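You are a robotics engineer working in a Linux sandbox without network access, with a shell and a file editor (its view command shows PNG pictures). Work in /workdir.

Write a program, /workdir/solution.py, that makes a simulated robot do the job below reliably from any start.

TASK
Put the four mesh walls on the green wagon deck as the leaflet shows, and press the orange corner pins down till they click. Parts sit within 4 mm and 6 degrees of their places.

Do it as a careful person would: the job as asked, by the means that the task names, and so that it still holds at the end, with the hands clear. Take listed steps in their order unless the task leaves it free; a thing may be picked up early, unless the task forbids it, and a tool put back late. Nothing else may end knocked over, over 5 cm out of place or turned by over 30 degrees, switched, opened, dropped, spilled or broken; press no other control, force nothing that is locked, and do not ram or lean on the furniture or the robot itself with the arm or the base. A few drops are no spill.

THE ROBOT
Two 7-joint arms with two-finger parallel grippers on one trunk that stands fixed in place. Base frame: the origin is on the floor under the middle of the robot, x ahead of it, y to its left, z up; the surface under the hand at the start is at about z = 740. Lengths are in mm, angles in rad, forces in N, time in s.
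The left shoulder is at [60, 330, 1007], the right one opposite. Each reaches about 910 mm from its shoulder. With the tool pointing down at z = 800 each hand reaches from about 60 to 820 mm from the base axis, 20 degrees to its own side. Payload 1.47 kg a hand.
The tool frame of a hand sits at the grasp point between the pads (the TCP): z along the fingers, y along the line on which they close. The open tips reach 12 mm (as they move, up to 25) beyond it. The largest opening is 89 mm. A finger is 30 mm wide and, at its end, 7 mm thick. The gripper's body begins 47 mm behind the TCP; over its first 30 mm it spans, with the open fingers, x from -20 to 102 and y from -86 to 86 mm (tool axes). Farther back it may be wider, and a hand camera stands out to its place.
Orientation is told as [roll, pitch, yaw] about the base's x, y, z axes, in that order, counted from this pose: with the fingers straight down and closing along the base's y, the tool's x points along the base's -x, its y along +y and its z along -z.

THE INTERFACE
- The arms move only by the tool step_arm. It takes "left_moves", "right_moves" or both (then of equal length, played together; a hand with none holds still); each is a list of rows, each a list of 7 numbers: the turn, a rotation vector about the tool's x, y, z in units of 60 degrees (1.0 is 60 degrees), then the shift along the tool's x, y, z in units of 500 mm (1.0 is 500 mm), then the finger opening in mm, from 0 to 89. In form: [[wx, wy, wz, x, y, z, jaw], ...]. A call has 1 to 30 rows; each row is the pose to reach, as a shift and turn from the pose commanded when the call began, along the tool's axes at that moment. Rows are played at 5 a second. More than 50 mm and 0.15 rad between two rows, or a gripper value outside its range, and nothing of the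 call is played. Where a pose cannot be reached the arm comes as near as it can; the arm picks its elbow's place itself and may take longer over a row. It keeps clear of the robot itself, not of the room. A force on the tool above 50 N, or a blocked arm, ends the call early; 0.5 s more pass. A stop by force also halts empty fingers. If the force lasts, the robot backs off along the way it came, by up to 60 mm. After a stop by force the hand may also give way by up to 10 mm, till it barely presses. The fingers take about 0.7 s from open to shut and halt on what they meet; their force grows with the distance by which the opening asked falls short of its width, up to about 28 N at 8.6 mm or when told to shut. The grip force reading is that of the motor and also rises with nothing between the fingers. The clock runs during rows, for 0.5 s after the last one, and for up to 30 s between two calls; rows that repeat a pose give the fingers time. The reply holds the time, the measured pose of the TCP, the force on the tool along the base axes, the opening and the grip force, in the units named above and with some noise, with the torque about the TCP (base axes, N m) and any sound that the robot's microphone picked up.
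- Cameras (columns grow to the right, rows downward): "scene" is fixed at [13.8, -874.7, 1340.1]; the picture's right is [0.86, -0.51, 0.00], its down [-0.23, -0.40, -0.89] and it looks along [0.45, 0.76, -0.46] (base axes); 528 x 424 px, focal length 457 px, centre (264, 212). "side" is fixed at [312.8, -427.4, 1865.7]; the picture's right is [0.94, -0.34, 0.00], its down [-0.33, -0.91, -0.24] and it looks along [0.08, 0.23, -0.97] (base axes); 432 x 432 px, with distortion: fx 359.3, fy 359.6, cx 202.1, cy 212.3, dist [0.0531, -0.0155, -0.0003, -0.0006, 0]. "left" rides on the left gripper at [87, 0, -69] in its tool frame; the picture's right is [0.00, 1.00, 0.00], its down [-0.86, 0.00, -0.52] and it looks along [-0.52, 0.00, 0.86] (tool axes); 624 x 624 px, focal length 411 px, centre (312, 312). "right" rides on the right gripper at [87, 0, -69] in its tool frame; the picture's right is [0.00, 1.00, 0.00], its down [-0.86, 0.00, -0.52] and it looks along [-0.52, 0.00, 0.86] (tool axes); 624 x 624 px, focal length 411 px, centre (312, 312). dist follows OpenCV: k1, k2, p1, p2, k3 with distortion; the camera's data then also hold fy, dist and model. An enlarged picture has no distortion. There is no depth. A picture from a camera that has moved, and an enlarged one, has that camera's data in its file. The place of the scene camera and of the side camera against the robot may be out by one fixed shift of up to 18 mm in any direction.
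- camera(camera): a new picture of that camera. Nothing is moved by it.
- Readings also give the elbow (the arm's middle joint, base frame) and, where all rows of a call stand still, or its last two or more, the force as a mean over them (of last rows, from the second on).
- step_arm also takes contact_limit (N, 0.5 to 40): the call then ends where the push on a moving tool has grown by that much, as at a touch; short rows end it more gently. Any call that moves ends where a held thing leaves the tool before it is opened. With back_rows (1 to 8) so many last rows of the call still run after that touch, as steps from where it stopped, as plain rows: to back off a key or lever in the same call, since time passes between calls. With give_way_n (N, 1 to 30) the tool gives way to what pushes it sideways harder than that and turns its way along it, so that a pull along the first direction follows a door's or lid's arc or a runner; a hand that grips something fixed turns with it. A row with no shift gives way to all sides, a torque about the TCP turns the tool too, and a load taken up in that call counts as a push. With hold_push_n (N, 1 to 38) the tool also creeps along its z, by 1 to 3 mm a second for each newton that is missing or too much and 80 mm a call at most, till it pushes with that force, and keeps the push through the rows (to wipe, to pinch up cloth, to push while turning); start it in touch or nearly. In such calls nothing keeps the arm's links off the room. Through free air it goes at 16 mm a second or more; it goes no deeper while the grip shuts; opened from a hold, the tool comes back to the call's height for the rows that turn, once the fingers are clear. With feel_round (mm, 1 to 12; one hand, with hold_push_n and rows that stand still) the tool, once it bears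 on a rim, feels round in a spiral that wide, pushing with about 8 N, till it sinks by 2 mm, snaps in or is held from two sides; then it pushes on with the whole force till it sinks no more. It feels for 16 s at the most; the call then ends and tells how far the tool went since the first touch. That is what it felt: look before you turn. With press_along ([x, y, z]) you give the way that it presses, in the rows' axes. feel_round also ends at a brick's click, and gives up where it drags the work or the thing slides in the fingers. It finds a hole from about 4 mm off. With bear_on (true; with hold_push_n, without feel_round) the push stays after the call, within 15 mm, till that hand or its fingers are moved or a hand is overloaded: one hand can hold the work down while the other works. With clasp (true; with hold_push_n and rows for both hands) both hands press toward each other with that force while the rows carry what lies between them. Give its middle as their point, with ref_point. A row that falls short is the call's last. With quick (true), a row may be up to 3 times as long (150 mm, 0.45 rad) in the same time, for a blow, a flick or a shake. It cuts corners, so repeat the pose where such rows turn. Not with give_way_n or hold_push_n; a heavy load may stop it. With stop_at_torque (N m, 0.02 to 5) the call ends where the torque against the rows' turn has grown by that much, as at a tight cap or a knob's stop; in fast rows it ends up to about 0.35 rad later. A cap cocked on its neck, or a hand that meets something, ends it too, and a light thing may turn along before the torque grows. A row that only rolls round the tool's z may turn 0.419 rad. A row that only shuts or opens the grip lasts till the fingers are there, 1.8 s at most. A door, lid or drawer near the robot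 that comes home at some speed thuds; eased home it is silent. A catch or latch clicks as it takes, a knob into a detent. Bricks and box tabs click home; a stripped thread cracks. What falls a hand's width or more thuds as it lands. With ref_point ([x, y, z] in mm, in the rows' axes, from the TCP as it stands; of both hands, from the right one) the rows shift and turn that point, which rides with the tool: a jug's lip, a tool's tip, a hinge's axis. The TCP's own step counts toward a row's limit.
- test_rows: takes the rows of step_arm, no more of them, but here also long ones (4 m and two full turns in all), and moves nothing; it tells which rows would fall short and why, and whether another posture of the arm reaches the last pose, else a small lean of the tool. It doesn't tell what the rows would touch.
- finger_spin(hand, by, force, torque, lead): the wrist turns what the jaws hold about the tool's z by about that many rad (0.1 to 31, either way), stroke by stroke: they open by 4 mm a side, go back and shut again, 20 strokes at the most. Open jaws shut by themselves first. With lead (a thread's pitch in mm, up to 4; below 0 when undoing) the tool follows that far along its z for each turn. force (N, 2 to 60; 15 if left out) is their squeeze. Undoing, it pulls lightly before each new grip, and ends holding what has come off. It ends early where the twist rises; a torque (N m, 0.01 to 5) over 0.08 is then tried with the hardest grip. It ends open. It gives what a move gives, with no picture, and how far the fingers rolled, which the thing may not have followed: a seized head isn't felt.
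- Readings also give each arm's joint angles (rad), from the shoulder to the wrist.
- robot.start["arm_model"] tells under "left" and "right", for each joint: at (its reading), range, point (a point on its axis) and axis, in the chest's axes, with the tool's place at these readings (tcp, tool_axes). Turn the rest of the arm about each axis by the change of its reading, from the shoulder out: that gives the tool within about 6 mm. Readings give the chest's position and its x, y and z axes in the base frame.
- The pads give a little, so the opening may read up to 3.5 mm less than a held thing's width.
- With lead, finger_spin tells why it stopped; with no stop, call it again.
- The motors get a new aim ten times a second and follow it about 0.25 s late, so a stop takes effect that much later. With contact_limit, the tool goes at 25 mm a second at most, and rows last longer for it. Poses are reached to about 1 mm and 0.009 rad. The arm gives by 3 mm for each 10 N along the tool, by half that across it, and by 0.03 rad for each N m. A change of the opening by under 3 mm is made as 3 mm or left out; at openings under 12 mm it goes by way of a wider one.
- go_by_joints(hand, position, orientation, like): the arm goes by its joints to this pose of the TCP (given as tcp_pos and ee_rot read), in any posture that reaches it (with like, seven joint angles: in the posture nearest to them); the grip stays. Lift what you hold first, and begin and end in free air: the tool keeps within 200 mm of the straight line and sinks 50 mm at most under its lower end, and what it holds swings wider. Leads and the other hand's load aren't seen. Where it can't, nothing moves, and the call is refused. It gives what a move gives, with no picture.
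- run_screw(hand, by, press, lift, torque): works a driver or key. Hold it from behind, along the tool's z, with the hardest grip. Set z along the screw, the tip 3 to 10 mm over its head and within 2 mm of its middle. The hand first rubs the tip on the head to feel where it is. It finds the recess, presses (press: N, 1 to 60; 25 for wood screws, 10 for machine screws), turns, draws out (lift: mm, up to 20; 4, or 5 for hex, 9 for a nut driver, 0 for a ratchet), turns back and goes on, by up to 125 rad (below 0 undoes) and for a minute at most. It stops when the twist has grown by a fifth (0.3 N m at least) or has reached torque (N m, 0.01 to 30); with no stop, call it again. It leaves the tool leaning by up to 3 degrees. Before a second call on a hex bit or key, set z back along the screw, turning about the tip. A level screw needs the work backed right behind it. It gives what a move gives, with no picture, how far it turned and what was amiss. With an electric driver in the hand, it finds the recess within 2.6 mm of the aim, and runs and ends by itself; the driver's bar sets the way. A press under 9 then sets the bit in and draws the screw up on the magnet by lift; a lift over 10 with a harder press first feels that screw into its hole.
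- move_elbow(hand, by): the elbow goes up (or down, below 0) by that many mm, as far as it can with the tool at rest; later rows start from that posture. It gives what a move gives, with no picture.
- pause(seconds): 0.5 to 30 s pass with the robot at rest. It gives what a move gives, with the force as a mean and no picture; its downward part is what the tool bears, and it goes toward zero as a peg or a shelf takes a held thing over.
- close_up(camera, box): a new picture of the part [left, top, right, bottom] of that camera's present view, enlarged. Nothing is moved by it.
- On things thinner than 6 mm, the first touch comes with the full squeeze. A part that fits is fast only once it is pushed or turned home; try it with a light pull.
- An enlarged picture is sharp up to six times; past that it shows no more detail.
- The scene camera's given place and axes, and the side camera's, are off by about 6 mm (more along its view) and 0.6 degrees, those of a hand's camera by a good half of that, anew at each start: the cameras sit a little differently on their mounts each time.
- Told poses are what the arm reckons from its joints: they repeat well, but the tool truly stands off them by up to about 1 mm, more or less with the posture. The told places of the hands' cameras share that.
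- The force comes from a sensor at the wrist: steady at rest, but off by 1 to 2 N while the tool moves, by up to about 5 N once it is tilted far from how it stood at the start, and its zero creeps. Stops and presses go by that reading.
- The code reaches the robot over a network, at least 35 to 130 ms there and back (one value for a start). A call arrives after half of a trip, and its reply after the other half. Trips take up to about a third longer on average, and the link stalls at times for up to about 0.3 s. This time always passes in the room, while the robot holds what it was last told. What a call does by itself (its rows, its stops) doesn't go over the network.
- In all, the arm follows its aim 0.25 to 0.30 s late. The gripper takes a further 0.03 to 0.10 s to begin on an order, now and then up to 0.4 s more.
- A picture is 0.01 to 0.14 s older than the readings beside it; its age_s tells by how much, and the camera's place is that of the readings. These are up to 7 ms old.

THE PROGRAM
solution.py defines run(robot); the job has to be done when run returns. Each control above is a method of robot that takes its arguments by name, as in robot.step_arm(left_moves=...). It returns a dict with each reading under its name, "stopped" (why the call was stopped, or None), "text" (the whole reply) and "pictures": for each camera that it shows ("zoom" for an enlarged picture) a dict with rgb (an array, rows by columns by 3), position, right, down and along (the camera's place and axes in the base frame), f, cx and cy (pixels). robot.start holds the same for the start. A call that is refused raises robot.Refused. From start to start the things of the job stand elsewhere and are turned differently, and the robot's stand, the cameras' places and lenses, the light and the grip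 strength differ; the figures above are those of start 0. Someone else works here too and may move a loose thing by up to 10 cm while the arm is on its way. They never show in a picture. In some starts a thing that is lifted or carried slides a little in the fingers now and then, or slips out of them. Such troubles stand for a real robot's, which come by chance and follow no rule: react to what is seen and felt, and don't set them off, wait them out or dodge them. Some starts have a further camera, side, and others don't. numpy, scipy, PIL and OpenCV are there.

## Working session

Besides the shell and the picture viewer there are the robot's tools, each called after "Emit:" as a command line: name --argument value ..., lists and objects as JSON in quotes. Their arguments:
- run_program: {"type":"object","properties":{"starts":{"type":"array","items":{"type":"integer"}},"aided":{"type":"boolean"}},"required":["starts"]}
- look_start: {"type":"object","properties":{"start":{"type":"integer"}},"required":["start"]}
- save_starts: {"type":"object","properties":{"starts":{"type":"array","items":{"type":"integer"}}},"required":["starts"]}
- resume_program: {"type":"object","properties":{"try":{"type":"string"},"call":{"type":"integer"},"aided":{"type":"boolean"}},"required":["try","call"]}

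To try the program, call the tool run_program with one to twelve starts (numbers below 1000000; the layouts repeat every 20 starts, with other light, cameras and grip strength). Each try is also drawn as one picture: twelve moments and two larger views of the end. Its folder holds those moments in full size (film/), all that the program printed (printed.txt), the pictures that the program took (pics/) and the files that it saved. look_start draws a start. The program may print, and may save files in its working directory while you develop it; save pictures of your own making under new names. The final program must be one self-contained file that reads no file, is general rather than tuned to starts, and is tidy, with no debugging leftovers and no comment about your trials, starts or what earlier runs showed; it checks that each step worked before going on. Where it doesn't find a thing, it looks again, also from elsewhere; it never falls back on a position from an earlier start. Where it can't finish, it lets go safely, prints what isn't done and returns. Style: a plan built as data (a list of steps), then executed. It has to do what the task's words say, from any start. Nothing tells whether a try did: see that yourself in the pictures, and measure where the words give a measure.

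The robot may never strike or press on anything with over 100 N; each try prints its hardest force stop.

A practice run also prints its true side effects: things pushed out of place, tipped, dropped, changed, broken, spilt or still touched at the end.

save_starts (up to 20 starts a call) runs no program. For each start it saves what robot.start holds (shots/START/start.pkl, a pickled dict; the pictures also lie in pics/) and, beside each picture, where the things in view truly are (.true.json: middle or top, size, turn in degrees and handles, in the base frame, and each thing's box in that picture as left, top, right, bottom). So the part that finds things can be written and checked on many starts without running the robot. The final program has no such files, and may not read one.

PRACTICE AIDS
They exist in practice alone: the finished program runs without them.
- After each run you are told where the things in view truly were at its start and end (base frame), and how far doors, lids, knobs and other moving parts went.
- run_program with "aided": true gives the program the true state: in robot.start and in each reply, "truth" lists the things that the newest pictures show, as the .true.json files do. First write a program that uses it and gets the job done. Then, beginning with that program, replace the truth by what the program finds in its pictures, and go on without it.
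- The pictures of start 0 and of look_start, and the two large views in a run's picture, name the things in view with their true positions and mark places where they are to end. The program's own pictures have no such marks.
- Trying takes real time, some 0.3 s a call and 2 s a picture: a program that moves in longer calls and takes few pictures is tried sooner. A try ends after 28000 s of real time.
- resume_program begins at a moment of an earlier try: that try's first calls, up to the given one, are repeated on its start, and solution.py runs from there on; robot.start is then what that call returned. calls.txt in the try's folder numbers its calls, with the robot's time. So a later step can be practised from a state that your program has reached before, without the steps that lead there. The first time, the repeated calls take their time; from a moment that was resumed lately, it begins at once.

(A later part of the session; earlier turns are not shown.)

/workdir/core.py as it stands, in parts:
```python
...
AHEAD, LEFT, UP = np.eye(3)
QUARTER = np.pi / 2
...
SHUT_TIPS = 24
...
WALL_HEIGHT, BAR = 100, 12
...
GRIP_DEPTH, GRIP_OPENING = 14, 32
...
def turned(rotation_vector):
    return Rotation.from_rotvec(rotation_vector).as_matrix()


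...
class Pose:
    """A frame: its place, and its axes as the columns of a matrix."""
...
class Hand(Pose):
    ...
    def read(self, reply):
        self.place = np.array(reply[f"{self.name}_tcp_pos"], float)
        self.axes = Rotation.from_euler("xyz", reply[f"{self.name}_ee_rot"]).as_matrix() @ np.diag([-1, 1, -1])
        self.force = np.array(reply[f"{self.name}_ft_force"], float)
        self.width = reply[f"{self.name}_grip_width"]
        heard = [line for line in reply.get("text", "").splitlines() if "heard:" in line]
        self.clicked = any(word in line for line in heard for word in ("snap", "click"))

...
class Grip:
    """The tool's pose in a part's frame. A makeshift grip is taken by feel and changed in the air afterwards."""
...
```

```bash
cd /workdir && sed -n 420,860p core.py
```

```text
    broad = cv2.GaussianBlur(orange, (0, 0), 4 / step)
    best = peak(np.where(distance(grid, guess) < reach, broad, -1))
    ground = np.median(orange)
    labels = ndimage.label(orange > (broad[best] + ground) / 2)[0]
    blob = ndimage.binary_fill_holes(labels == labels[best])
    if broad[best] < ground + 0.15 or not 0.5 < blob.sum() * (step / HEAD_WIDTH) ** 2 < 1.7:
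        return None
    return view.pixel(grid[blob].mean(axis=0))


# ---------------------------------------------------------------- finding a part in any pose

def fresh_paint(view, known):
    """1 where a view shows solid green, 0 where one of the known boxes accounts for that, else -1."""
    solid = cv2.morphologyEx(cv2.GaussianBlur(greenness(view.rgb), (0, 0), 0.7), cv2.MORPH_OPEN, np.ones((5, 5)))
    return np.minimum(2 * solid - 1, ~view.within(known)) * ~view.behind_open_fingers()


def outline_score(views, kind):
    """A function that tells, for many poses of a wall, how well its rods' outlines lie on the views' edges."""
    points, directions, halves = kind.rods()
    shades = [view.shade() for view in views]

    def score(places, axes):
        total = 0
        for view, shade in zip(views, shades):
            across = unit(np.cross(directions, points - (view.place - places)[:, None] @ axes))
            rim = halves[:, None] * np.where(halves[:, None] == BAR / 2, np.abs(across).sum(-1, keepdims=True), 1)
            for side in (-across, across):
                grids = [places[:, None] + (points + side * (rim + out)) @ axes.swapaxes(1, 2) for out in (-1, 1)]
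                inner, outer = (view.sample(shade, grid, np.nan) for grid in grids)
                contrast, greener = distance(inner, outer), (inner - outer) @ [-1, 1, 0]
                total += np.nansum(contrast / (contrast + 0.5) + greener / (np.abs(greener) + 0.15), axis=1)
        return total / (4 * len(points) * len(views))

    return score


def climb(score, places, axes, kind, strides, chance):
    """Better a crowd of a wall's poses by random steps, the best replacing the worst. Returns the winner."""
    scores, few = score(places, axes), len(places) // 25
    for stride in strides:
        shifts, turns = stride * chance.random((len(places), 1)) * chance.normal(size=(2, len(places), 3))
        new_places, new_axes = places + shifts, axes @ turned(turns / [70, kind.length / 2, kind.length / 2])
        new_scores = score(new_places, new_axes)
        better = new_scores > scores
        order = np.argsort(np.maximum(scores, new_scores))
        for crowd, new in ((places, new_places), (axes, new_axes), (scores, new_scores)):
            crowd[better] = new[better]
            crowd[order[:few]] = crowd[order[-few:]]
    return scores.max(), Pose(places[scores.argmax()], axes[scores.argmax()])


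def fit_wall(views, kind, near, known, step=4.0, draws=60000):
    """The pose of a wall near a point, however it lies, or None. known are the boxes of other green things."""
    grid = np.array([level_grid(near + height * UP, 340, step) for height in np.arange(-160, 160, step)])
    rows = grid.reshape(-1, *grid.shape[2:])
    paint = np.maximum(np.mean([view.sample(fresh_paint(view, known), rows) for view in views], axis=0), 0)
    paint = paint.reshape(grid.shape[:3]).astype(float)
    if not paint.any():
        return None
    lure = np.where(grid[..., 2] < TABLE_Z - BAR, -1, paint + 2 * ndimage.gaussian_filter(paint, 1.5))
    points, chance = kind.rods()[0], np.random.default_rng(0)

    def cover(places, axes):
        x, y, z = np.moveaxis(places[:, None] + points @ axes.swapaxes(1, 2) - grid[0, 0, 0], -1, 0) / step
        return ndimage.map_coordinates(lure, [z, x, y], order=1).mean(axis=1)

    first, second = chance.choice(grid.reshape(-1, 3), (2, draws), p=paint.ravel() ** 3 / (paint ** 3).sum())
    along = unit(second - first + chance.normal(size=(draws, 3)))
    down = unit(np.cross(along, chance.normal(size=(draws, 3))))
    axes = np.stack([along, np.cross(down, along), down], axis=-1)
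    places = (first + second) / 2 + along * chance.normal(0, kind.length / 4, (draws, 1)) - down * BAR / 2
    likely = np.argsort(cover(places, axes))[-300:]
    covered, rough = climb(cover, places[likely], axes[likely], kind, np.geomspace(20, 2, 150), chance)
    outline, slides = outline_score(views, kind), np.outer(np.arange(-120, 121, 3), AHEAD)
    fits = [climb(outline, pose.point(slides), np.tile(pose.axes, (len(slides), 1, 1)), kind,
                  np.geomspace(8, 0.3, 80), chance) for pose in (rough, rough @ Pose(WALL_FOOT, turned(np.pi * AHEAD)))]
    outlined, pose = max(fits, key=lambda fit: fit[0])
    return pose if covered > 0.4 and outlined > 0.15 else None


def fit_pin(views, near, known, draws=30000):
    """The pose of a pin near a point, however it lies, or None. Its shaft shows as a stripe of another hue."""
    head = find_head(views, near, 260, known)
    if head is None:
        return None
    ways = unit(np.random.default_rng(0).normal(size=(draws, 3)))
    ways = ways[(ways[:, 2] < 0.5) & (head[2] + (PIN_LENGTH - HEAD_HEIGHT) * ways[:, 2] > TABLE_Z - SHAFT_WIDTH)]
    shafts = head + ways[:, None] * np.linspace(0.75 * HEAD_HEIGHT, PIN_LENGTH - HEAD_HEIGHT, 20)[:, None]
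    stripes = []
    for view in views:
        hue = view.shade() - 0.9 * view.shade().mean(axis=-1, keepdims=True)
        across = SHAFT_WIDTH * unit(np.cross(ways[:, None], shafts - view.place))
        left, *core, right = (view.sample(hue, shafts + out * across, np.nan) for out in (-0.85, -0.3, 0, 0.3, 0.85))
        stripe = ((np.mean(core, axis=0) - left) * (np.mean(core, axis=0) - right)).sum(axis=-1)
        stripes.append(stripe / (np.abs(stripe) + 0.002) * (1 - view.sample(greenness(view.rgb), shafts)))
    score = np.nansum(stripes, axis=(0, 2)) / np.maximum(np.isfinite(stripes).sum(axis=(0, 2)), 40)
    if not (score > 0.25).any():
        return None
    way = ways[score.argmax()]
    return Pose(head - HEAD_HEIGHT / 2 * way, facing(np.arctan2(way[1], way[0]), np.arccos(-way[2])))


# ---------------------------------------------------------------- seeing what a hand holds

def held_wall_depth(view, tool):
    """How far a held wall's top lies beyond the grasp point, from its bar's width, or None."""
    red, green, _ = np.moveaxis(cv2.GaussianBlur(view.rgb, (0, 0), 1.5), -1, 0)
    rise = np.gradient((green - red) / (green + 40), axis=1).astype(np.float32)
    edges = rise / (np.abs(rise) + 0.015)
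    depths, shifts = np.meshgrid(np.arange(-22, 26, 0.25), np.arange(-1.6, 1.7, 0.1), indexing="ij")
    match = 1.0
    for side in (-1, 1):
        lines = np.broadcast_arrays(np.linspace(45, 78, 40), shifts.reshape(-1, 1) + side * BAR / 2,
                                    depths.reshape(-1, 1) + 2)
        match *= np.maximum(-side * view.sample(edges, tool.point(np.stack(lines, -1))).mean(axis=1), 0)
    return depths.flat[match.argmax()] if match.max() > 0.2 else None


def held_pin_reach(view, tool):
    """How far a held pin's tip lies beyond the grasp point, from its head's lower rim, or None."""
    depths = np.arange(-2, 45, 0.2)
    front = np.stack(np.broadcast_arrays(HEAD_WIDTH / 2, np.linspace(-2, 2, 9)[:, None], depths), -1)
    orange = orangeness(view.sample(view.rgb, tool.point(front)).mean(axis=0))
    fall = ndimage.gaussian_filter1d(-orange, 3, order=1)
    return depths[fall.argmax()] + PIN_LENGTH - HEAD_HEIGHT + 1 if fall.max() > 0.02 else None


def spot_tip(view, guess, step=0.2):
    """The place of a hanging pin's tip near guess and level with it, or None."""
    sight = unit(guess - view.place)
    across = unit(np.cross(sight, UP))
    flat = level_grid(np.zeros(3), 24, step)
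    grid = guess + flat[..., :1] * np.cross(sight, across) + flat[..., 1:2] * across
    edges = edge_field(view, grid, step)
    ahead, aside, _ = np.moveaxis(level_grid(np.zeros(3), 12, step), -1, 0)
    shape = np.abs(aside) < np.interp(-ahead, [-0.7, -0.4, 0.6, 1.9, 2.9], [0, 1, 2, 2.9, 3.05])
    shape = cv2.GaussianBlur(shape.astype(float), (0, 0), 0.25 / step)
    normal = np.gradient(shape, axis=0) + 1j * np.gradient(shape, axis=1)
    stretches = (ahead > -2, (ahead <= -2) & (aside > 0), (ahead <= -2) & (aside < 0))
    match = np.cbrt(np.prod([outline_match(edges, stretch * np.abs(normal), normal) for stretch in stretches], 0))
    match *= distance(flat, 0) < 12
    return view.on_level(view.pixel(grid[peak(match)]), guess[2]) if match.max() > 0.55 else None


# ---------------------------------------------------------------- the hands

class Hand(Pose):
    """One arm with its gripper and camera. It keeps the deck's pose as this arm reckons it."""

    def __init__(self, robot, name):
        self.robot, self.name = robot, name
        self.side = 1 if name == "left" else -1
        self.mirror = np.array([1, self.side, 1])
        self.inward = -self.side * QUARTER
        self.mount = np.zeros(6)
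        self.deck = None
        self.jaw = 89
        self.holding = False
        self.put_back_at = None
        self.read(robot.start)

    def read(self, reply):
        self.place = np.array(reply[f"{self.name}_tcp_pos"], float)
        self.axes = Rotation.from_euler("xyz", reply[f"{self.name}_ee_rot"]).as_matrix() @ np.diag([-1, 1, -1])
        self.force = np.array(reply[f"{self.name}_ft_force"], float)
        self.width = reply[f"{self.name}_grip_width"]
        heard = [line for line in reply.get("text", "").splitlines() if "heard:" in line]
        self.clicked = any(word in line for line in heard for word in ("snap", "click"))

    # Moving

    def shift(self, shift, turn=np.zeros(3), stride=40, rest=1, **options):
        """Shift and turn the tool, both told along the base's axes. Returns whether it was stopped."""
        count = int(np.clip(np.ceil(max(np.linalg.norm(shift) / stride, np.linalg.norm(turn) / 0.13)), 1, 26))
        whole = np.append(turn @ self.axes / (np.pi / 3), shift @ self.axes / 500)
        rows = [[*(whole * min(row / count, 1)).tolist(), self.jaw] for row in range(1, count + rest + 1)]
        reply = self.robot.step_arm(**{f"{self.name}_moves": rows}, **options)
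        self.read(reply)
        if self.holding and self.width < SHAFT_WIDTH / 2:
            self.holding = False
            raise Trouble("it slipped out of the fingers")
        return bool(reply["stopped"])

    def turn_to(self, axes):
        return Rotation.from_matrix(axes @ self.axes.T).as_rotvec()

    def move(self, pose, **options):
        """Go straight to a pose; a wide turn goes by way of facing ahead, which the wrist can follow."""
        if np.linalg.norm(self.turn_to(pose.axes)) > 2.2:
            if self.shift((pose.place - self.place) / 2, self.turn_to(facing(0)), **options):
                return True
        return self.shift(pose.place - self.place, self.turn_to(pose.axes), **options)

    def travel(self, pose):
        if self.move(pose):
            raise Trouble(f"the {self.name} hand was stopped on its way")

    def settle(self, pose, lever=np.zeros(3)):
        """Bring the tool, or a point that rides with it, as near to a pose as the joints' play allows."""
        def miss(turn=np.zeros(3)):
            return pose.place - self.place - turned(turn) @ self.axes @ lever

        for _ in range(5):
            askew = np.abs(self.turn_to(pose.axes)).max() > 0.0055
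            if not askew and np.abs(miss()).max() < 0.6:
                return
            turn = askew * beyond(self.turn_to(pose.axes), 0.003)
            if self.shift(beyond(miss(turn), 0.25), turn, stride=8, contact_limit=6):
                break
        if np.linalg.norm(miss()) > 2.5:
            raise Trouble(f"the {self.name} hand cannot get to its place")

    def rise_to(self, z):
        if self.place[2] < z - 2:
            self.shift((z - self.place[2]) * UP)

    def set_jaw(self, opening):
        self.jaw, self.holding = opening, False
        self.shift(np.zeros(3), rest=3)

    def park(self):
        """Go up and out to the side, into a posture from which the whole kit is in easy reach."""
        self.rise_to(PARK[2] - 30)
        try:
            self.read(self.robot.go_by_joints(hand=self.name, position=(PARK * self.mirror).tolist(),
                                              orientation=[0, 0, np.pi], like=EASY_POSTURE))
        except self.robot.Refused:
            self.move(Pose(PARK * self.mirror, facing(0)))

    # Looking

    def put_camera(self, place, heading, lean):
        self.jaw = 89
        axes = facing(heading, lean)
        self.travel(Pose(place - axes @ CAMERA_PLACE, axes))

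    def put_camera_over(self, point):
        """Look down from above a point, facing so that the wrist is clear of both shoulders and in reach."""
        def strain(heading):
            wrist = (point - 155 * level_direction(heading)) * self.mirror
            own, other = (distance(wrist[:2], SHOULDER[:2] * [1, side]) for side in (1, -1))
            return max(0, 250 - own, 300 - other, own - 560) + 10 * abs(heading - now)

        now = np.arctan2(self.axes[1, 0], self.axes[0, 0])
        height = max(self.deck.place[2] + LOOK_HEIGHT, point[2] + 190)
        self.put_camera(np.append(point[:2], height), min(np.linspace(-QUARTER, QUARTER, 13), key=strain), 0.3)

    def look(self):
        return View(self.robot.camera(camera=self.name)["pictures"][self.name], self.mount)

    def look_closely(self, point, radius):
        """An enlarged picture of a ball of that radius round a point."""
        seen = (self.own(point) - CAMERA_PLACE) @ CAMERA_AXES
        half = int(np.clip(CAMERA_FOCAL * radius / seen[2], 52, CAMERA_SIZE / 2))
        middle = np.clip(CAMERA_SIZE / 2 + CAMERA_FOCAL * seen[:2] / seen[2], half, CAMERA_SIZE - half).astype(int)
        box = [*(middle - half).tolist(), *(middle + half).tolist()]
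        return View(self.robot.close_up(camera=self.name, box=box)["pictures"]["zoom"], self.mount)

    def pinpoint(self, guess, across, spot, reach=32):
        """Where a feature near guess is, by sightings from stations on either side of it, or None."""
        rays = []
        for tried, offset in enumerate((-30, 30, 55, -55)):
            if tried - len(rays) >= 2:
                break
            self.put_camera_over(guess + offset * across)
            view = self.look_closely(guess, reach + 14)
            pixel = spot(view, guess, reach)
            if pixel is None:
                continue
            ray = (view.place, view.ray(pixel))
            for other in rays:
                point, miss = cross_rays([other, ray])
                if miss < 0.7 and distance(other[0], ray[0]) > 45 and abs(point[2] - guess[2]) < 60:
                    return point
            rays.append(ray)
        return None

    def look_round(self, point, line, length):
        """Pictures from above of the wider surroundings of a stretch of that length along a line."""
        stations = Pose(point, upright_along(line, AHEAD)).at_height(max(self.deck.place[2] + 200, point[2] + 90))
        views = []
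        for row, along in enumerate(np.linspace(-0.5, 0.5, 3) * (length + 40)):
            for across in np.array([-130, 0, 130]) * (-1) ** row:
                x, y, z = stations.point([along, across, 0])
                berth = np.sqrt(max(0, SHOULDER_BERTH ** 2 - (abs(y) - SHOULDER[1]) ** 2))
                self.put_camera_over(np.array([max(x, SHOULDER[0] + max(berth, 70)), y, z]))
                views.append(self.look())
        return views

    def look_across(self, point):
        """Pictures from this hand's own side of what the other hand shows at a point."""
        views = []
        for bearing, slant in ((0, 0.7), (-0.45, 0.85), (0, 1.1), (0.45, 0.85)):
            heading = self.inward + bearing
            station = point + 350 * (np.cos(slant) * UP - np.sin(slant) * level_direction(heading))
            self.put_camera(station, heading, slant + 0.4)
            views.append(self.look())
        return views

    # Handling

    def grasp(self, grip, width, opening, feel=0):
        """Come in along the fingers, the last bit by feel if asked, and grip a part of that width."""
        self.jaw = opening
        self.travel(grip.moved(-60 * grip.axes[:, 2]))
        near = grip.moved(-feel * grip.axes[:, 2])
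        if self.move(near, stride=8, contact_limit=6):
            raise Trouble("the fingers met something on their way in")
        self.settle(near)
        if feel:
            self.shift(1.6 * feel * grip.axes[:, 2], stride=3, contact_limit=3)
        self.set_jaw(0)
        if not -4 < self.width - width < 6:
            raise Trouble("the fingers did not close on it")
        self.holding, self.put_back_at = True, Pose(self.place, self.axes)

    def take(self, grip, width, feel=0):
        """Come over a part that stands or lies in the kit, and grip it."""
        self.jaw = GRIP_OPENING
        self.travel(grip.moved(-130 * grip.axes[:, 2]))
        self.grasp(grip, width, GRIP_OPENING, feel)

    def draw_out(self, way):
        """Draw what is held off what it stands in or lies on."""
        if self.shift(30 * way, stride=12, rest=0, contact_limit=14):
            self.holding = False
            raise Trouble("it is stuck")

    def carry_over(self, pose, height=CARRY_HEIGHT):
        """Lift what is held clear of the kit and carry it over a pose."""
        self.rise_to(self.deck.place[2] + height)
        self.travel(pose.at_height(max(self.deck.place[2] + height, pose.place[2])))

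    def clear_of(self, grip):
        """A pose drawn back from a grip in the air and off to this hand's own side."""
        return grip.moved(-65 * grip.axes[:, 2] + 130 * self.side * LEFT)

    def withdraw(self):
        """Let go of what the other hand holds in the air, and get out of its way."""
        self.set_jaw(60)
        clear = self.clear_of(self)
        self.shift(-65 * self.axes[:, 2], stride=20)
        self.move(clear)
        self.park()

    def let_go(self):
        """Open a little and rise clear of the kit."""
        self.set_jaw(min(self.width + 20, 89))
        self.rise_to(self.deck.place[2] + LOOK_HEIGHT - 90)

    def back_off(self):
        """Put back whatever is still held, and let go."""
        if self.holding:
            with suppress(Trouble):
                self.carry_over(self.put_back_at, max(CARRY_HEIGHT, self.place[2] - self.deck.place[2]))
                self.settle(self.put_back_at.at_height(self.place[2]))
                self.move(self.put_back_at, stride=8, contact_limit=6)
        self.let_go()


# ---------------------------------------------------------------- the parts

@dataclass(frozen=True)
class Grip:
    """The tool's pose in a part's frame. A makeshift grip is taken by feel and changed in the air afterwards."""
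    tool: Pose
    awkwardness: float
    makeshift: bool


def bar_grip(along=0, roll=0, bar_z=BAR / 2):
    """A grip on a wall's long bar. Rolled by a quarter turn, the fingers pinch its edges from above the mesh."""
    pinch = abs(roll) == QUARTER
    axes, depth = turned(roll * AHEAD), -SHUT_TIPS if pinch else GRIP_DEPTH - BAR / 2
    tool = Pose(bar_z * UP + axes @ [along, 0, depth], axes)
    return Grip(tool, abs(along) / 30 + (6 if pinch else 12 * abs(roll)), pinch)


def head_grip(below_top=GRIP_DEPTH, pitch=0):
    """A grip on a pin's head. Pitched away from the shaft, the fingers take it with their tips."""
    axes, depth = turned(pitch * LEFT), HEAD_WIDTH / 4 - SHUT_TIPS if pitch else 0
    return Grip(Pose(below_top * UP + axes @ [0, 0, depth], axes), 3 + below_top / 20 if pitch else 0, pitch != 0)


def is_straight(axes, within=0.035):
    """Whether a frame's z is, near enough, along that of the frame it is told in."""
    return abs(axes[2, 2]) > np.cos(within)


class Part:
    """A loose part: where it was last seen, where it was taken since, and how it sits in the fingers."""

    def __init__(self, pose):
        self.pose, self.taken_to, self.in_hand = pose, None, None
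        self.missed_grips = []


class Wall(Part):
    width, middle, spins = BAR, WALL_MIDDLE, (0, np.pi)
    grips = [bar_grip(along, roll, bar_z) for along in range(-60, 61, 5)
             for roll, bar_z in [*product((0, -0.17, 0.17), [BAR / 2]),
                                 *product((-QUARTER, QUARTER), (BAR / 2, WALL_HEIGHT - BAR / 2))]]

    def __init__(self, kind, pose):
        super().__init__(pose)
        self.kind, self.length = kind, kind.length
        self.holders = pose.point(kind.pegs() + (HOLDER_RADIUS - PEG_LENGTH / 2) * UP)

    def eyes(self):
        return self.pose.point(self.kind.eyes())

    def box(self):
        half = self.kind.eye_span / 2 + EYE_RADII[1]
        return self.pose.point(box_points((-half, -BAR / 2 - 2, -2), (half, BAR / 2 + 2, WALL_HEIGHT + 2)))

    def balls(self):
        """The middles of balls that fill it, and their radius."""
        half = self.kind.eye_span / 2
        return self.pose.point(box_points((-half, 0, BAR / 2), (half, 0, WALL_HEIGHT - BAR / 2), (50, 1, 10))), BAR / 2

    def sight(self, hand, guess):
        """Its pose by its eyes if it stands where it is guessed to, or None."""
        eyes = guess.point(self.kind.eyes())
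        for end in np.argsort(distance(eyes, hand.place)):
            eye = hand.pinpoint(eyes[end], guess.axes[:, 1], spot_eye)
            if eye is None or (np.abs((eye - eyes[end]) @ guess.axes) > [25, 5, 30]).any():
                return None
            eyes[end] = eye
        return self.kind.standing(eyes) if abs(distance(*eyes) - self.kind.eye_span) < 3 else None

    def fit(self, views, near, deck, parts):
        """Its pose in some views, however it lies, or None."""
        known = [part.box() for part in parts if isinstance(part, Wall) and part is not self]
        return fit_wall(views, self.kind, near, known + [deck.point(box_points(*bar)) for bar in DECK_BARS])

    def lift_off(self, hand):
        """A peg that leans in a hole jams, so a wall that leans a little is first set upright on its higher peg."""
        if is_straight(self.pose.axes, LEAN_IN_HOLE) and not is_straight(self.pose.axes):
            peg = max(self.pose.point(self.kind.pegs()), key=lambda point: point[2])
```

```bash
cd /workdir && sed -n 860,1300p core.py
```

```text
            peg = max(self.pose.point(self.kind.pegs()), key=lambda point: point[2])
            turn = np.cross(UP, self.pose.axes[:, 2])
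            hand.shift(np.cross(turn, hand.place - peg), turn, stride=4, contact_limit=10)
        hand.draw_out(UP)

    def stands_at(self, seat):
        """Whether it was seen upright in a seat, either way round. Heights are seen half as sharply."""
        misses = [(self.eyes()[::way] - seat.point(self.kind.eyes())) * [1, 1, 0.5] for way in (1, -1)]
        return is_straight(self.pose.axes) and distance(np.array(misses), 0).max(axis=1).min() < 3.5


class Pin(Part):
    """A corner pin. Its own frame lies on top of its head, with z along the shaft."""
    width, length, middle, spins = HEAD_WIDTH, PIN_LENGTH, HEAD_HEIGHT / 2 * UP, np.radians(range(0, 360, 15))
    grips = [head_grip(), *(head_grip(below_top, sense * pitch) for below_top in (1, HEAD_HEIGHT / 2)
                            for sense in (-1, 1) for pitch in np.radians(range(20, 111, 10)))]

    def __init__(self, pose):
        super().__init__(pose)
        self.clicked = False
        self.holders = pose.point(np.outer(PIN_LENGTH - np.arange(0, PIN_HOLDER_HEIGHT, HOLDER_RADIUS), UP))

    def box(self):
        return self.pose.point(self.middle + box_points([-0.8 * HEAD_WIDTH] * 3, [0.8 * HEAD_WIDTH] * 3))

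    def balls(self):
        """The middles of balls that fill it, and their radius."""
        return self.pose.point(np.linspace(self.middle, PIN_LENGTH * UP, 20)), HEAD_WIDTH / 2

    def sight(self, hand, guess):
        """Its pose by its head if it stands upright where it is guessed to, or None."""
        head = hand.pinpoint(guess.place - HEAD_SEEN_BELOW_TOP * UP, hand.deck.axes[:, 0], spot_head)
        if head is None or distance(head[:2], guess.place[:2]) > 8:
            return None
        return Pose(head + HEAD_SEEN_BELOW_TOP * UP, facing(0))

    def fit(self, views, near, deck, parts):
        """Its pose in some views, however it lies, or None."""
        return fit_pin(views, near, [part.box() for part in parts if isinstance(part, Pin) and part is not self])

    def lift_off(self, hand):
        """A pin that may stand in a hole is drawn along its shaft."""
        hand.draw_out(-self.pose.axes[:, 2] if is_straight(self.pose.axes, LEAN_IN_HOLE) else UP)


# ---------------------------------------------------------------- the job

@dataclass
class Step:
    stage: int
    text: str
    action: callable
    hand: Hand
    part: Part
    on_deck: np.ndarray


class Job:
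    def __init__(self, robot):
        self.hands = self.left, self.right = Hand(robot, "left"), Hand(robot, "right")
        self.walls, self.pins = [], []

    def helper_of(self, hand):
        return self.right if hand is self.left else self.left

    # Looking the kit over

    def clear_hands(self):
        for hand in self.hands:
            hand.rise_to(PARK[2] - 30)
        for hand in sorted(self.hands, key=lambda hand: -hand.side * hand.place[1]):
            hand.park()

    def find_deck(self):
        for hand in self.hands:
            for place, heading, lean in DECK_SEARCH:
                hand.put_camera(place * hand.mirror, heading * hand.side, lean)
                view = hand.look()
                deck = match_deck(view)
                if deck is not None:
                    return hand, fit_deck([view], deck, hand.mount, 12, [0] * 6 + [20, 20, 20, 0.1])[0]
            hand.park()
        raise Trouble("the deck was not found")

    def survey(self, hand, deck, aside=0):
        """Look the kit over with one hand, and gauge its camera's mount on the deck's holes."""
        views = []
        for place, heading, lean in SURVEY_FROM_DECK:
            hand.put_camera(deck.place + np.add(place, [aside, aside, 0]) * hand.mirror, heading * hand.side, lean)
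            views.append(hand.look())
        hand.park()
        for reach in (14, 4):
            deck, mount, agreed = fit_deck(views, deck, hand.mount, reach, [4] * 3 + [0.007] * 3 + [20, 20, 20, 0.1])
            hand.deck, hand.mount = deck, mount
        return views, agreed >= 24

    def find_kit(self):
        first, deck = self.find_deck()
        views = []
        for aside in (0, 35, -35):
            gauged = []
            for hand in (first, self.helper_of(first)):
                new_views, good = self.survey(hand, deck, aside)
                views += new_views
                gauged.append(good)
            deck, self.walls, self.pins = first.deck, [], []
            for kind in (LONG_SIDE, LONG_SIDE, SHORT_END, SHORT_END):
                pose = find_standing_wall(views, deck, kind, [wall.eyes() for wall in self.walls])
                self.walls += [] if pose is None else [Wall(kind, pose)]
            for _ in CORNERS:
                head = find_head(views, deck.point(WALL_FOOT), 550, [pin.box() for pin in self.pins])
                self.pins += [] if head is None else [Pin(Pose(head + Pin.middle, facing(0)))]
            if all(gauged) and len(self.walls) == len(self.pins) == 4:
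                return
        raise Trouble(f"only {len(self.walls)} walls and {len(self.pins)} pins were made out round the deck")

    # The plan

    def plan(self):
        """The leaflet's order: the short ends, the long sides, then the pins."""
        corners = {(x > 0, y > 0): np.array([x, y, 0.0]) for x, y, _ in CORNERS}
        steps = []

        def walls(kind):
            return sorted((wall for wall in self.walls if wall.kind is kind), key=lambda wall: -wall.pose.place[1])

        for hand, wall in zip(self.hands, walls(SHORT_END)):
            ends = np.array([corners[far, hand is self.left] for far in (False, True)])
            steps.append(Step(1, f"the {hand.name} short end", self.stand_wall, hand, wall, ends))
        for hand, wall in zip(self.hands, walls(LONG_SIDE)):
            far = (hand is self.left) == (self.left.deck.place[1] >= 0)
            ends = np.array([corners[far, left] for left in (False, True)])
            steps.append(Step(2, f"the {'far' if far else 'near'} long side", self.stand_wall, hand, wall, ends))
        pins = sorted(self.pins, key=lambda pin: -pin.pose.place[1])
        for hand, pair in zip(self.hands, (pins[:2], pins[2:])):
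            for far, pin in zip((False, True), sorted(pair, key=lambda pin: pin.pose.place[0])):
                text = f"the {'far' if far else 'near'} {hand.name} pin"
                steps.append(Step(3, text, self.lock_corner, hand, pin, corners[far, hand is self.left]))
        return steps

    def carry_out(self, step):
        """Repeat a step's action until that finds its part in place. Returns whether it did."""
        helper = self.helper_of(step.hand)
        for _ in range(ATTEMPTS):
            try:
                if step.action(step.hand, step.part, step.on_deck):
                    return True
            except Trouble as trouble:
                print(f"{step.text}: {trouble}")
                if distance(helper.place, PARK * helper.mirror) > 20:
                    helper.back_off()
                    helper.park()
                step.hand.back_off()
        return False

    # Finding a part and picking it up

    def search(self, hand, part, near):
        """The pose of a part that stands, leans or lies round about a pose, or None."""
        for _ in range(3):
            middle = near.point(part.middle)
            views = hand.look_round(middle, near.axes[:, 0], part.length)
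            near = part.fit(views, middle, hand.deck, self.walls + self.pins)
            if near is None or distance(near.point(part.middle), middle) < 80:
                return near
        return None

    def locate(self, hand, part, seat):
        """Find a part where it was taken, where it was last seen, or else round about these and the deck."""
        def sightings():
            places = [pose for pose in (part.taken_to, part.pose) if pose is not None]
            yield from (part.sight(hand, pose) for pose in places if is_straight(pose.axes))
            places += [Pose(hand.deck.point(WALL_FOOT), seat.axes), seat]
            yield from (self.search(hand, part, pose) for pose in places)

        pose = next(filter(None, sightings()), None)
        if pose is None:
            raise Trouble("it is not seen anywhere")
        part.pose, part.taken_to = pose, None

    def choose_grip(self, hand, part):
        """The plainest grip on a part for which the hand has room and reach, and the part's pose to go with it."""
        ground = min(hand.deck.place[2] - DECK_ABOVE_BOARD, part.pose.point(part.middle)[2] - part.width / 2)
        balls = [other.balls() for other in self.walls + self.pins if other is not part]
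        balls += [(other.holders, HOLDER_RADIUS) for other in self.walls + self.pins]
        balls += [(hand.deck.point(box_points((-125, -210, 0), (125, 210, 0), (21, 35, 1))), 0)]
        middles = np.concatenate([points for points, _ in balls])
        radii = np.concatenate([np.full(len(points), radius) for points, radius in balls])

        def cost(choice):
            grip, pose = choice
            tool = pose @ grip.tool
            x, y, z = tool.own(middles).T[..., None]
            least_x, most_x, most_y, most_z = HAND_BLOCKS.T
            gaps = np.maximum(np.maximum(least_x - x, x - most_x), np.maximum(np.abs(y) - most_y, z - most_z))
            crowding = max(0, 4 - (gaps.min(axis=1) - radii).min())
            scraping = max(0, 4 + ground - tool.point(HAND_CORNERS)[:, 2].min())
            reach = distance(tool.point(WRIST), SHOULDER * hand.mirror)
            strain = abs(reach - np.clip(reach, *WRIST_REACH))
            lean = np.arccos(np.clip(-tool.axes[2, 2], -1, 1))
            missed = sum(distance(tool.point(WRIST / 4), other.point(WRIST / 4)) < 20 for other in part.missed_grips)
            twist = -tool.axes[:, 0] @ [1, -hand.side, 0]
            return (crowding + scraping / 2 + strain / 5 + grip.awkwardness + lean + 6 * lean ** 3
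                    + 4 * missed + 0.3 * twist)

        return min(product(part.grips, map(part.pose.spun, part.spins)), key=cost)

    def pick_up(self, hand, part):
        """Get a part into the hand, however it lies. Returns the grip that was used."""
        grip, part.pose = self.choose_grip(hand, part)
        tool = part.pose @ grip.tool
        part.missed_grips.append(tool)
        hand.take(tool, part.width, feel=8 * grip.makeshift)
        part.lift_off(hand)
        part.missed_grips.pop()
        middle = part.pose.point(part.middle)
        part.in_hand = grip.tool.inverse().moved((hand.put_back_at.own(middle) - tool.own(middle)) * [1, 0, 1])
        return grip

    # Changing a grip in the air

    def offer(self, holder, part, pose):
        """Bring the middle of a held part to a pose above the kit."""
        tool = pose @ Pose(-part.middle, np.eye(3)) @ part.in_hand.inverse()
        holder.carry_over(tool, TURNING_HEIGHT)
        holder.travel(tool)

    def hand_over(self, giver, part, grip, width):
        """Let the other hand take a part in the air; grip is the taker's pose in the part's frame."""
        taker, tool = self.helper_of(giver), giver @ part.in_hand @ grip
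        taker.travel(taker.clear_of(tool))
        try:
            taker.grasp(tool, width, opening=56)
        except Trouble:
            taker.withdraw()
            raise
        part.in_hand = grip.inverse()
        taker.put_back_at = Pose(taker.deck.point(WALL_MIDDLE), facing(taker.inward))
        giver.withdraw()

    def gauge_wall(self, hand, wall):
        """Show a held wall to the other hand's camera, to learn how it sits in the fingers."""
        helper = self.helper_of(hand)
        showing = Pose(SHOWING_PLACE * hand.mirror, facing(0))
        hand.carry_over(showing, TURNING_HEIGHT if hand.axes[2, 2] > -0.5 else CARRY_HEIGHT)
        hand.travel(showing)
        middle = (hand @ wall.in_hand).point(WALL_MIDDLE)
        seen = wall.fit(helper.look_across(middle), middle, helper.deck, self.walls)
        helper.park()
        if seen is None:
            raise Trouble("it is not seen in the fingers")
        wall.in_hand = hand.inverse() @ seen.spun(np.pi * (seen.axes[:, 0] @ hand.axes[:, 0] < 0))
        bar = wall.in_hand.point(BAR / 2 * UP)
        if abs(bar[1]) < BAR / 2:  # The pads centre the top bar and square it up more truly than it is seen.
            roll, pitch, _ = Rotation.from_matrix(wall.in_hand.axes).as_euler("xyz")
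            axes = turned(pitch * LEFT) @ turned(roll * (abs(roll) > 0.03) * AHEAD)
            wall.in_hand = Pose(bar * [1, 0, 1] - BAR / 2 * axes[:, 2], axes)

    def regrip_wall(self, hand, wall):
        """Change a pinch for the plain grip, while the other hand lets the wall hang from its end post."""
        helper, place, sideways = self.helper_of(hand), PASSING_PLACE * hand.mirror, facing(hand.inward, QUARTER)
        self.gauge_wall(hand, wall)
        face_on = sideways @ turned(np.sign(wall.in_hand.axes[2, 1]) * QUARTER * AHEAD)
        end_post = np.array([wall.length / 2 - GRIP_DEPTH, 0, WALL_HEIGHT / 2 + wall.kind.eye_drop / 2])
        self.offer(hand, wall, Pose(place, face_on))
        self.hand_over(hand, wall, Pose(end_post, face_on.T @ facing(0)), BAR)
        self.offer(helper, wall, Pose(place, sideways))
        self.hand_over(helper, wall, bar_grip().tool, BAR)

    def regrip_pin(self, hand, pin):
        """Change a pitched grip for the plain one, while the other hand holds the pin upright by its shaft."""
        helper, upright = self.helper_of(hand), facing(np.sign(pin.in_hand.axes[2, 0]) * hand.inward)
        camera_below = facing(-helper.inward, -QUARTER)
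        self.offer(hand, pin, Pose(PASSING_PLACE * hand.mirror, upright))
        self.hand_over(hand, pin, Pose(0.55 * PIN_LENGTH * UP, upright.T @ camera_below), SHAFT_WIDTH)
        self.hand_over(helper, pin, Pose(GRIP_DEPTH * UP, upright.T @ facing(0)), HEAD_WIDTH)

    # Standing a wall on the deck

    def seat_of(self, hand, wall, corners):
        """A wall's pose between two corners, turned the way that suits the hand."""
        ends = hand.deck.point(corners)
        return Pose(ends.mean(axis=0) + WALL_HEIGHT * UP, upright_along(ends[1] - ends[0], [1, -hand.side, 0]))

    def check_deck(self, hand, wall, seat):
        """Measure the deck afresh from over a wall's seat, with the hand turned as it will be there."""
        heading = np.arctan2(seat.axes[1, 0], seat.axes[0, 0])
        hand.put_camera(seat.point([wall.kind.eye_span / 2 - 40, 0, GRIP_DEPTH - 340]), heading, 0.0)
        deck, _, agreed = fit_deck([hand.look()], hand.deck, hand.mount, 10, [0] * 6 + [1.5, 1.5, 0, 0.005])
        if agreed >= 2:
            hand.deck = deck

    def stand_wall(self, hand, wall, corners):
        seat = self.seat_of(hand, wall, corners)
        self.locate(hand, wall, seat)
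        if wall.stands_at(seat):
            return True
        self.check_deck(hand, wall, seat)
        seat = self.seat_of(hand, wall, corners)
        grip = self.pick_up(hand, wall)
        square = is_straight(wall.pose.axes) and is_straight(grip.tool.axes)
        if grip.makeshift:
            self.regrip_wall(hand, wall)
        for sure in (square, False, False):
            if not sure:
                self.gauge_wall(hand, wall)
            hand.carry_over(seat @ wall.in_hand.inverse())
            wall.taken_to = seat
            if self.lower_wall(hand, wall, seat):
                hand.let_go()
                return False
        raise Trouble("its pegs do not find their holes")

    def lower_wall(self, hand, wall, seat):
        """Lower a held wall's pegs into their holes, feeling about for them. Returns whether they went in."""
        def foot():
            lever = wall.in_hand.point(WALL_FOOT)
            if is_straight(wall.in_hand.axes):
                depth = held_wall_depth(hand.look_closely(hand.point([62, 0, 0]), 20), hand)
                lever[2] = lever[2] if depth is None else WALL_HEIGHT + depth
            return lever

        sill = Pose(seat.point(WALL_FOOT), seat.axes @ wall.in_hand.axes.T)
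        hand.settle(sill.moved((WALL_HEIGHT + 10) * UP), foot())
        hand.shift(-(WALL_HEIGHT - PEG_LENGTH) * UP, stride=8, contact_limit=5)
        for along, across in FEELING_PATTERN:
            lever = foot()
            hand.settle(sill.moved(seat.axes @ [along, across, -PEG_LENGTH - 10]), lever)
            hand.shift(-(PEG_LENGTH + 20) * UP, stride=5, contact_limit=8)
            if hand.point(lever)[2] - sill.place[2] < PEG_LENGTH / 3:
                return True
            hand.shift(14 * UP, stride=10)
        return False

    # Locking a corner with its pin

    def lock_corner(self, hand, pin, corner):
        place = hand.deck.point(corner + WALL_HEIGHT * UP)
        eye = Pose(place, upright_along(hand.deck.axes[:, 1], place - hand.deck.place))
        self.locate(hand, pin, eye)
        top = pin.pose.place
        if is_straight(pin.pose.axes, 0.14) and distance(top[:2], place[:2]) < 8 and top[2] > place[2]:
            if pin.clicked and top[2] < place[2] + HEAD_HEIGHT + 12:
                return True
            pin.clicked = self.press_pin(hand, top[2], eye)
            pin.taken_to = eye.at_height(hand.place[2] - SHUT_TIPS)
            hand.move(eye.at_height(hand.place[2] + 100))
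            return False
        if is_straight(pin.pose.axes):
            hand.take(Pose(top, eye.axes) @ head_grip().tool, HEAD_WIDTH)
            pin.lift_off(hand)
        elif self.pick_up(hand, pin).makeshift:
            self.regrip_pin(hand, pin)
        hand.carry_over(eye)
        pin.taken_to = eye.moved(90 * UP)
        self.thread_pin(hand, eye)
        hand.let_go()
        return False

    def thread_pin(self, hand, eye):
        """Lower a held pin through a corner's two eyes, aiming its tip at the upper one by sight."""
        def look():
            view = hand.look_closely(hand.point([0, 0, 50]), 52)
            reach = held_pin_reach(view, hand)
            return view, np.array([0, 0, PIN_LENGTH - GRIP_DEPTH if reach is None else reach])

        lever = look()[1]
        for along, across in FEELING_PATTERN:
            hand.settle(eye.moved(20 * UP), lever)
            view, lever = look()
            tip = spot_tip(view, hand.point(lever))
            if tip is not None:
                lever = hand.own(tip)
            pixel = spot_eye(view, eye.place, 5)
            target = eye if pixel is None else Pose(view.on_level(pixel, eye.place[2]), eye.axes)
            hand.settle(target.moved(eye.axes @ [along, across, -12]), lever)
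            dragged = hand.shift(-70 * UP, stride=5, contact_limit=3)
            depth = eye.place[2] - hand.point(look()[1])[2]
            if depth > 35 and (dragged or tip is not None):
                return
            hand.shift((depth + 20) * UP, stride=10)
        raise Trouble("its tip does not find the eyes")

    def press_pin(self, hand, top_z, eye):
        """Press a threaded pin home with the shut fingertips. Returns whether it is latched there."""
        home_z = eye.place[2] + HEAD_HEIGHT + SHUT_TIPS
        start = eye.at_height(top_z + SHUT_TIPS + 12)
        hand.jaw = 0
        hand.travel(start.at_height(max(start.place[2] + 20, hand.place[2])))
        hand.travel(start)
        hand.settle(start)
        unloaded = hand.force
        hand.shift(-25 * UP, stride=5, contact_limit=3)
        for _ in range(26):
            push = hand.force - unloaded
            if hand.clicked or push[2] > PRESS_FORCE or hand.place[2] < home_z - 5:
                break
            tip_in_deck = hand.place[2] < home_z + 13
            sideways = 0.4 * push[:2] if tip_in_deck else beyond((eye.place - hand.place)[:2], 0.4)
            hand.shift(np.append(sideways, -6), beyond(hand.turn_to(eye.axes), 0.004))
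        clicked = hand.clicked
        if clicked:
            hand.shift(-2.5 * UP)
        return clicked or (push[2] > PRESS_FORCE and hand.place[2] < home_z + 1)


def run(robot):
    job = Job(robot)
    try:
        job.clear_hands()
        job.find_kit()
    except Trouble as trouble:
        print(f"Nothing is assembled: {trouble}.")
        job.clear_hands()
        return
    undone = []
    for step in job.plan():
        blocked = any(earlier.stage < step.stage for earlier in undone)
        if blocked or not job.carry_out(step):
            undone.append(step)
        if not blocked:
            step.hand.park()
    print("Not done: " + ", ".join(step.text for step in undone) + "." if undone else "The wagon bed is assembled.")
```

```bash
cd /workdir && cp core.py v/core_v4.py && python - <<'E'
s=open('core.py').read()
old='''    """A grip on a wall's long bar. Rolled by a quarter turn, the fingers pinch its edges from above the mesh."""
    pinch = abs(roll) == QUARTER
    axes, depth = turned(roll * AHEAD), -SHUT_TIPS if pinch else GRIP_DEPTH - BAR / 2
    tool = Pose(bar_z * UP + axes @ [along, 0, depth], axes)
    return Grip(tool, abs(along) / 30 + (6 if pinch else 12 * abs(roll)), pinch)
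'''
new='''    """A grip on a wall's long bar. Rolled by a quarter turn, the fingers pinch its edges from above the mesh.

    Of the two bars, the bottom one holds better in a pinch.
    """
    pinch = abs(roll) == QUARTER
    axes, depth = turned(roll * AHEAD), -SHUT_TIPS if pinch else GRIP_DEPTH - BAR / 2
    tool = Pose(bar_z * UP + axes @ [along, 0, depth], axes)
    return Grip(tool, abs(along) / 30 + (10 - 4 * bar_z / WALL_HEIGHT if pinch else 12 * abs(roll)), pinch)
'''
assert old in s
open('core.py','w').write(s.replace(old,new))
E
cat res.sh; cat devtail.py; cat mkresume.py; cat lg.sh; ls
```

```text
python3 mkresume.py 019_start61:194 019_start62:277 019_start65:148 019_start66:127 019_start68:93 019_start72:184 019_start74:95 019_start76:125 019_start77:163 019_start63:56 017_start59:129 016_start54:54 026_start97:292 027_start0:298 027_start0:386 027_start2:230 027_start2:262 027_start5:260 027_start5:289 027_start6:216 027_start9:191 027_start9:221 027_start12:251 027_start12:316 027_start14:198 027_start14:256 027_start16:214 027_start9:283 027_start16:277 051_start72:63 055_start6:127 055_start0:133 055_start5:169 "$@" > /dev/null


# ======== development only ========
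import warnings; warnings.simplefilter("ignore", UserWarning)
import pickle as _pk, time as _tm, traceback as _tb, functools as _ft
np.set_printoptions(suppress=True, precision=2, linewidth=220)
_LOG = open("log.txt", "w"); _REC = []; _T = [0.0]; _N = [0]
def log(*a): print("%6.1f #%d" % (_T[0], _N[0]), *a, file=_LOG, flush=True)
class _Proxy:
    def __init__(s, r): s._r = r; s.start = r.start; s.Refused = r.Refused
    def __getattr__(s, n):
        def f(**kw):
            try: out = getattr(s._r, n)(**kw)
            except s.Refused as e: log("REFUSED", n, e); raise
            _N[0] += 1
            _T[0] = out.get("time_s", _T[0])
            h = kw.get("hand") or kw.get("camera") or ("left" if "left_moves" in kw else "right")
            if n in ("camera", "close_up"): log("      pic", n, h, kw.get("box", ""))
            else:
                extra = [l[:110] for l in out["text"].split("\n") if "heard:" in l]
                log("      ", n[:4], h[0], np.array(out[h + "_tcp_pos"]), np.array(out[h + "_ee_rot"]).round(3).tolist(), "F", out[h + "_ft_force"], "T", out[h + "_ft_torque"], "w", out[h + "_grip_width"],
                    "q", np.round(out[h + "_joint angles"], 1).tolist(), (out["stopped"] or "")[:60], *extra)
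            if out.get("truth") is not None and n in ("camera", "close_up"):
                T = out["truth"]; T = T["things"] if isinstance(T, dict) else T
                if n == "camera": log("       truth", [(t["centre"], t["yaw"], t["tilt"]) for t in T if t["tilt"] or t["centre"][2] > 900])
                _REC.append((_N[0], T))
            return out
        return f
def _show(x):
    if isinstance(x, np.ndarray): return str(x.round(2).tolist()) if x.size < 10 else "arr"
    if isinstance(x, (tuple, list)): return "(" + ", ".join(_show(y) for y in x) + ")" if len(x) < 6 else "[%d]" % len(x)
    if isinstance(x, (Hand, View)): return "."
    if isinstance(x, Pose): return "P(%s %s)" % (x.place.round(1).tolist(), np.degrees(Rotation.from_matrix(x.axes).as_euler("xyz")).round(1).tolist())
    if isinstance(x, Grip): return "Grip(%s)" % _show(x.tool)
    if isinstance(x, Part): return "W" + _show(x.in_hand)
    if isinstance(x, (float, np.floating)): return "%.2f" % x
    if isinstance(x, Step): return x.text
    if isinstance(x, (int, bool, str, type(None), np.bool_)): return str(x)
    return "."
def _trace(f, name):
    @_ft.wraps(f)
    def g(*a, **k):
        try: r = f(*a, **k)
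        except Trouble as e: log(name, _show(a), "TROUBLE", e); raise
        log(name, _show(a), "->", _show(r)); return r
    return g
for _n in ("match_deck", "fit_deck", "find_standing_wall", "fit_wall", "find_head", "fit_pin", "spot_eye", "spot_head", "held_wall_depth", "held_pin_reach", "spot_tip"):
    if _n in globals(): globals()[_n] = _trace(globals()[_n], _n)
for _c, _ns in ((Hand, ("pinpoint", "grasp")), (Wall, ("sight",)), (Pin, ("sight",)), (Job, ("carry_out", "lower_wall", "choose_grip", "gauge_wall", "hand_over", "thread_pin", "press_pin"))):
    for _n in _ns:
        if hasattr(_c, _n): setattr(_c, _n, _trace(getattr(_c, _n), _n))
_travel = Hand.travel
def _travel2(self, pose):
    _travel(self, pose)
    if distance(self.place, pose.place) > 5 or np.linalg.norm(self.turn_to(pose.axes)) > 0.05: log("SHORT", self.name, _show(pose), "by", (self.place - pose.place).round(0), self.turn_to(pose.axes))
Hand.travel = _travel2
_climb = climb
def climb(*a):
    r = _climb(*a); log("   climb %.3f" % r[0]); return r
_co = Job.carry_out
def _co2(self, step):
    _pk.dump(dict(text=step.text, hands=[(h.mount, h.deck.place, np.arctan2(h.deck.axes[1, 0], h.deck.axes[0, 0])) for h in self.hands], walls=[("short end" if w.kind is SHORT_END else "long side", w.eyes()) for w in self.walls], pins=[(p.pose.place - 9 * UP, p.clicked) for p in self.pins]), open("state_%d.pkl" % _N[0], "wb"))
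    log("STEP", step.text)
    return _co(self, step)
Job.carry_out = _co2
_run = run
def run(robot):
    try: _run(_Proxy(robot))
    except Exception as e: log(_tb.format_exc()) if type(e).__name__ != "_Done" else 0; raise
    finally:
        if _REC: _pk.dump(_REC, open("truth.pkl", "wb"))
"""python3 mkresume.py run:call ... -> solution.py that can resume any of these (only the step that was running)"""
import sys,glob,pickle,re,numpy as np
tab=[]
for a in sys.argv[1:]:
    if ':' not in a: continue
    run,call=a.split(':'); call=int(call)
    f=max((f for f in glob.glob(f'runs/{run}/state_*.pkl') if int(re.findall(r'_(\d+)\.pkl',f)[0])<=call),key=lambda f:int(re.findall(r'_(\d+)\.pkl',f)[0]))
    st=pickle.load(open(f,'rb'))
    line=[l for l in open(f'runs/{run}/log.txt') if f' #{call} ' in l and ' F [' in l][0]
    t=float(line.split()[0]); pos=[float(x) for x in re.search(r'\[(.*?)\]',line).group(1).split()]
    tab.append((t,pos,st['text'],[(m.tolist(),d.tolist(),float(y)) for m,d,y in st['hands']],[(k,e.tolist()) for k,e in st['walls']],[(h.tolist(),bool(c)) for h,c in st['pins']]))
src=open('core.py').read()+open('devtail.py').read()+'''
_TAB=%r
_ALL=%r
_SEAT=%r
def _run(robot):
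    job = Job(robot)
    t, pos, text, hands, walls, pins = min(_TAB, key=lambda e: min(distance(h.place, np.array(e[1])) for h in job.hands) + abs(e[0] - robot.start["time_s"]))
    for h, (m, d, y) in zip(job.hands, hands): h.mount, h.deck = np.array(m), Pose(np.array(d), turned(y * UP))
    for k, e in walls:
        kind = SHORT_END if k == "short end" else LONG_SIDE; job.walls.append(Wall(kind, kind.standing(np.array(e))))
    job.pins = [Pin(Pose(np.array(h) + 9 * UP, facing(0))) for h, c in pins]
    for p, (h, c) in zip(job.pins, pins): p.clicked = c
    steps = job.plan(); i = [s.text for s in steps].index(text)
    for step in steps[i:] if _ALL else steps[i:i+1]:
        step.hand.back_off()
        if _SEAT and step is steps[i]: step.part.taken_to = job.seat_of(step.hand, step.part, step.on_deck)
        ok = job.carry_out(step); step.hand.park(); print(step.text, ok, _T[0], _N[0])
        if not ok: break
''' % (tab,'all' in sys.argv,'seat' in sys.argv)
open('solution.py','w').write(src); print([(e[0],e[2]) for e in tab])
#!/bin/bash
# lg.sh run from to : compact log
awk -v a=$2 -v b=$3 '{n=substr($2,2)+0; if(n>=a&&n<=b) print}' runs/$1/log.txt | grep -v " pic \|spot_eye\|spot_head" | sed -E 's/ q \[[^]]*\]//; s/ +/ /g; s/, /,/g; s/^ ?[0-9.]+ //; s/stopped in row/ST/' | cut -c1-${4:-170}
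aided1.py
col.py
collect_body.py
core.py
devtail.py
drops.py
drops2.py
dropsheet.py
dsheet.py
edit1.py
exp1.py
kin.py
lg.sh
lib0.py
mkresume.py
per.py
pics
pindrops.py
res.sh
runs
sheet.py
shots
slips.py
solution.py
start0
t1.py
t10.py
t11.py
t12.py
t13.py
t14.py
t15.py
t16.py
t17.py
t18.py
t2.py
t3.py
t4.py
t5.py
t6.py
t7.py
t8.py
t9.py
tail3.py
v
```

```bash
cd /workdir && sh res.sh && python -c "import ast;ast.parse(open('solution.py').read())" && echo ok
```

```text
ok
```

Emit:
resume_program --try "055_start6" --call 127

```text
start 6: the program ran to its end; ended at 1008 s after 568 calls; force stops 0; side effects: wg side is still touched; wg side was dropped, not set down; picture: runs/058_start6/film.png
truly, at the start (base frame, mm): short mesh end middle [369.0, 385.0, 811.0], turned 0.0 degrees; long mesh side middle [551.0, 320.0, 811.0], turned -90.0 degrees; short mesh end middle [369.0, -185.0, 811.0], turned 0.0 degrees; long mesh side middle [551.0, -120.0, 811.0], turned -90.0 degrees; corner pin middle [308.0, 465.0, 819.0], turned -90.0 degrees; corner pin middle [398.0, 465.0, 819.0], turned -90.0 degrees; corner pin middle [308.0, -265.0, 819.0], turned -90.0 degrees; corner pin middle [398.0, -265.0, 819.0], turned -90.0 degrees; wagon deck middle [374.0, 100.0, 762.0], turned -90.0 degrees; wagon bed kit board middle [403.0, 100.0, 768.0], turned -90.0 degrees
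truly, at the end (base frame, mm): short mesh end middle [375.0, 300.0, 813.0], turned 0.0 degrees; long mesh side middle [215.0, -174.0, 919.0], turned -170.0 degrees; short mesh end middle [375.0, -100.0, 813.0], turned 0.0 degrees; long mesh side middle [552.0, -119.0, 811.0], turned -90.0 degrees; corner pin middle [308.0, 465.0, 819.0], turned -90.0 degrees; corner pin middle [398.0, 465.0, 819.0], turned -90.0 degrees; corner pin middle [309.0, -265.0, 819.0], turned -90.0 degrees; corner pin middle [399.0, -265.0, 819.0], turned -90.0 degrees
the far long side: it slipped out of the fingers
the far long side: it slipped out of the fingers
the far long side: it slipped out of the fingers
the far long side: it slipped out of the fingers
the far long side: it is not seen anywhere
the far long side: it is not seen anywhere
the far long side: it is not seen anywhere
the far long side: it is not seen anywhere
the far long side: it is not seen anywhere
the far long side: it is not seen anywhere
the far long side False 1007.8 568
```

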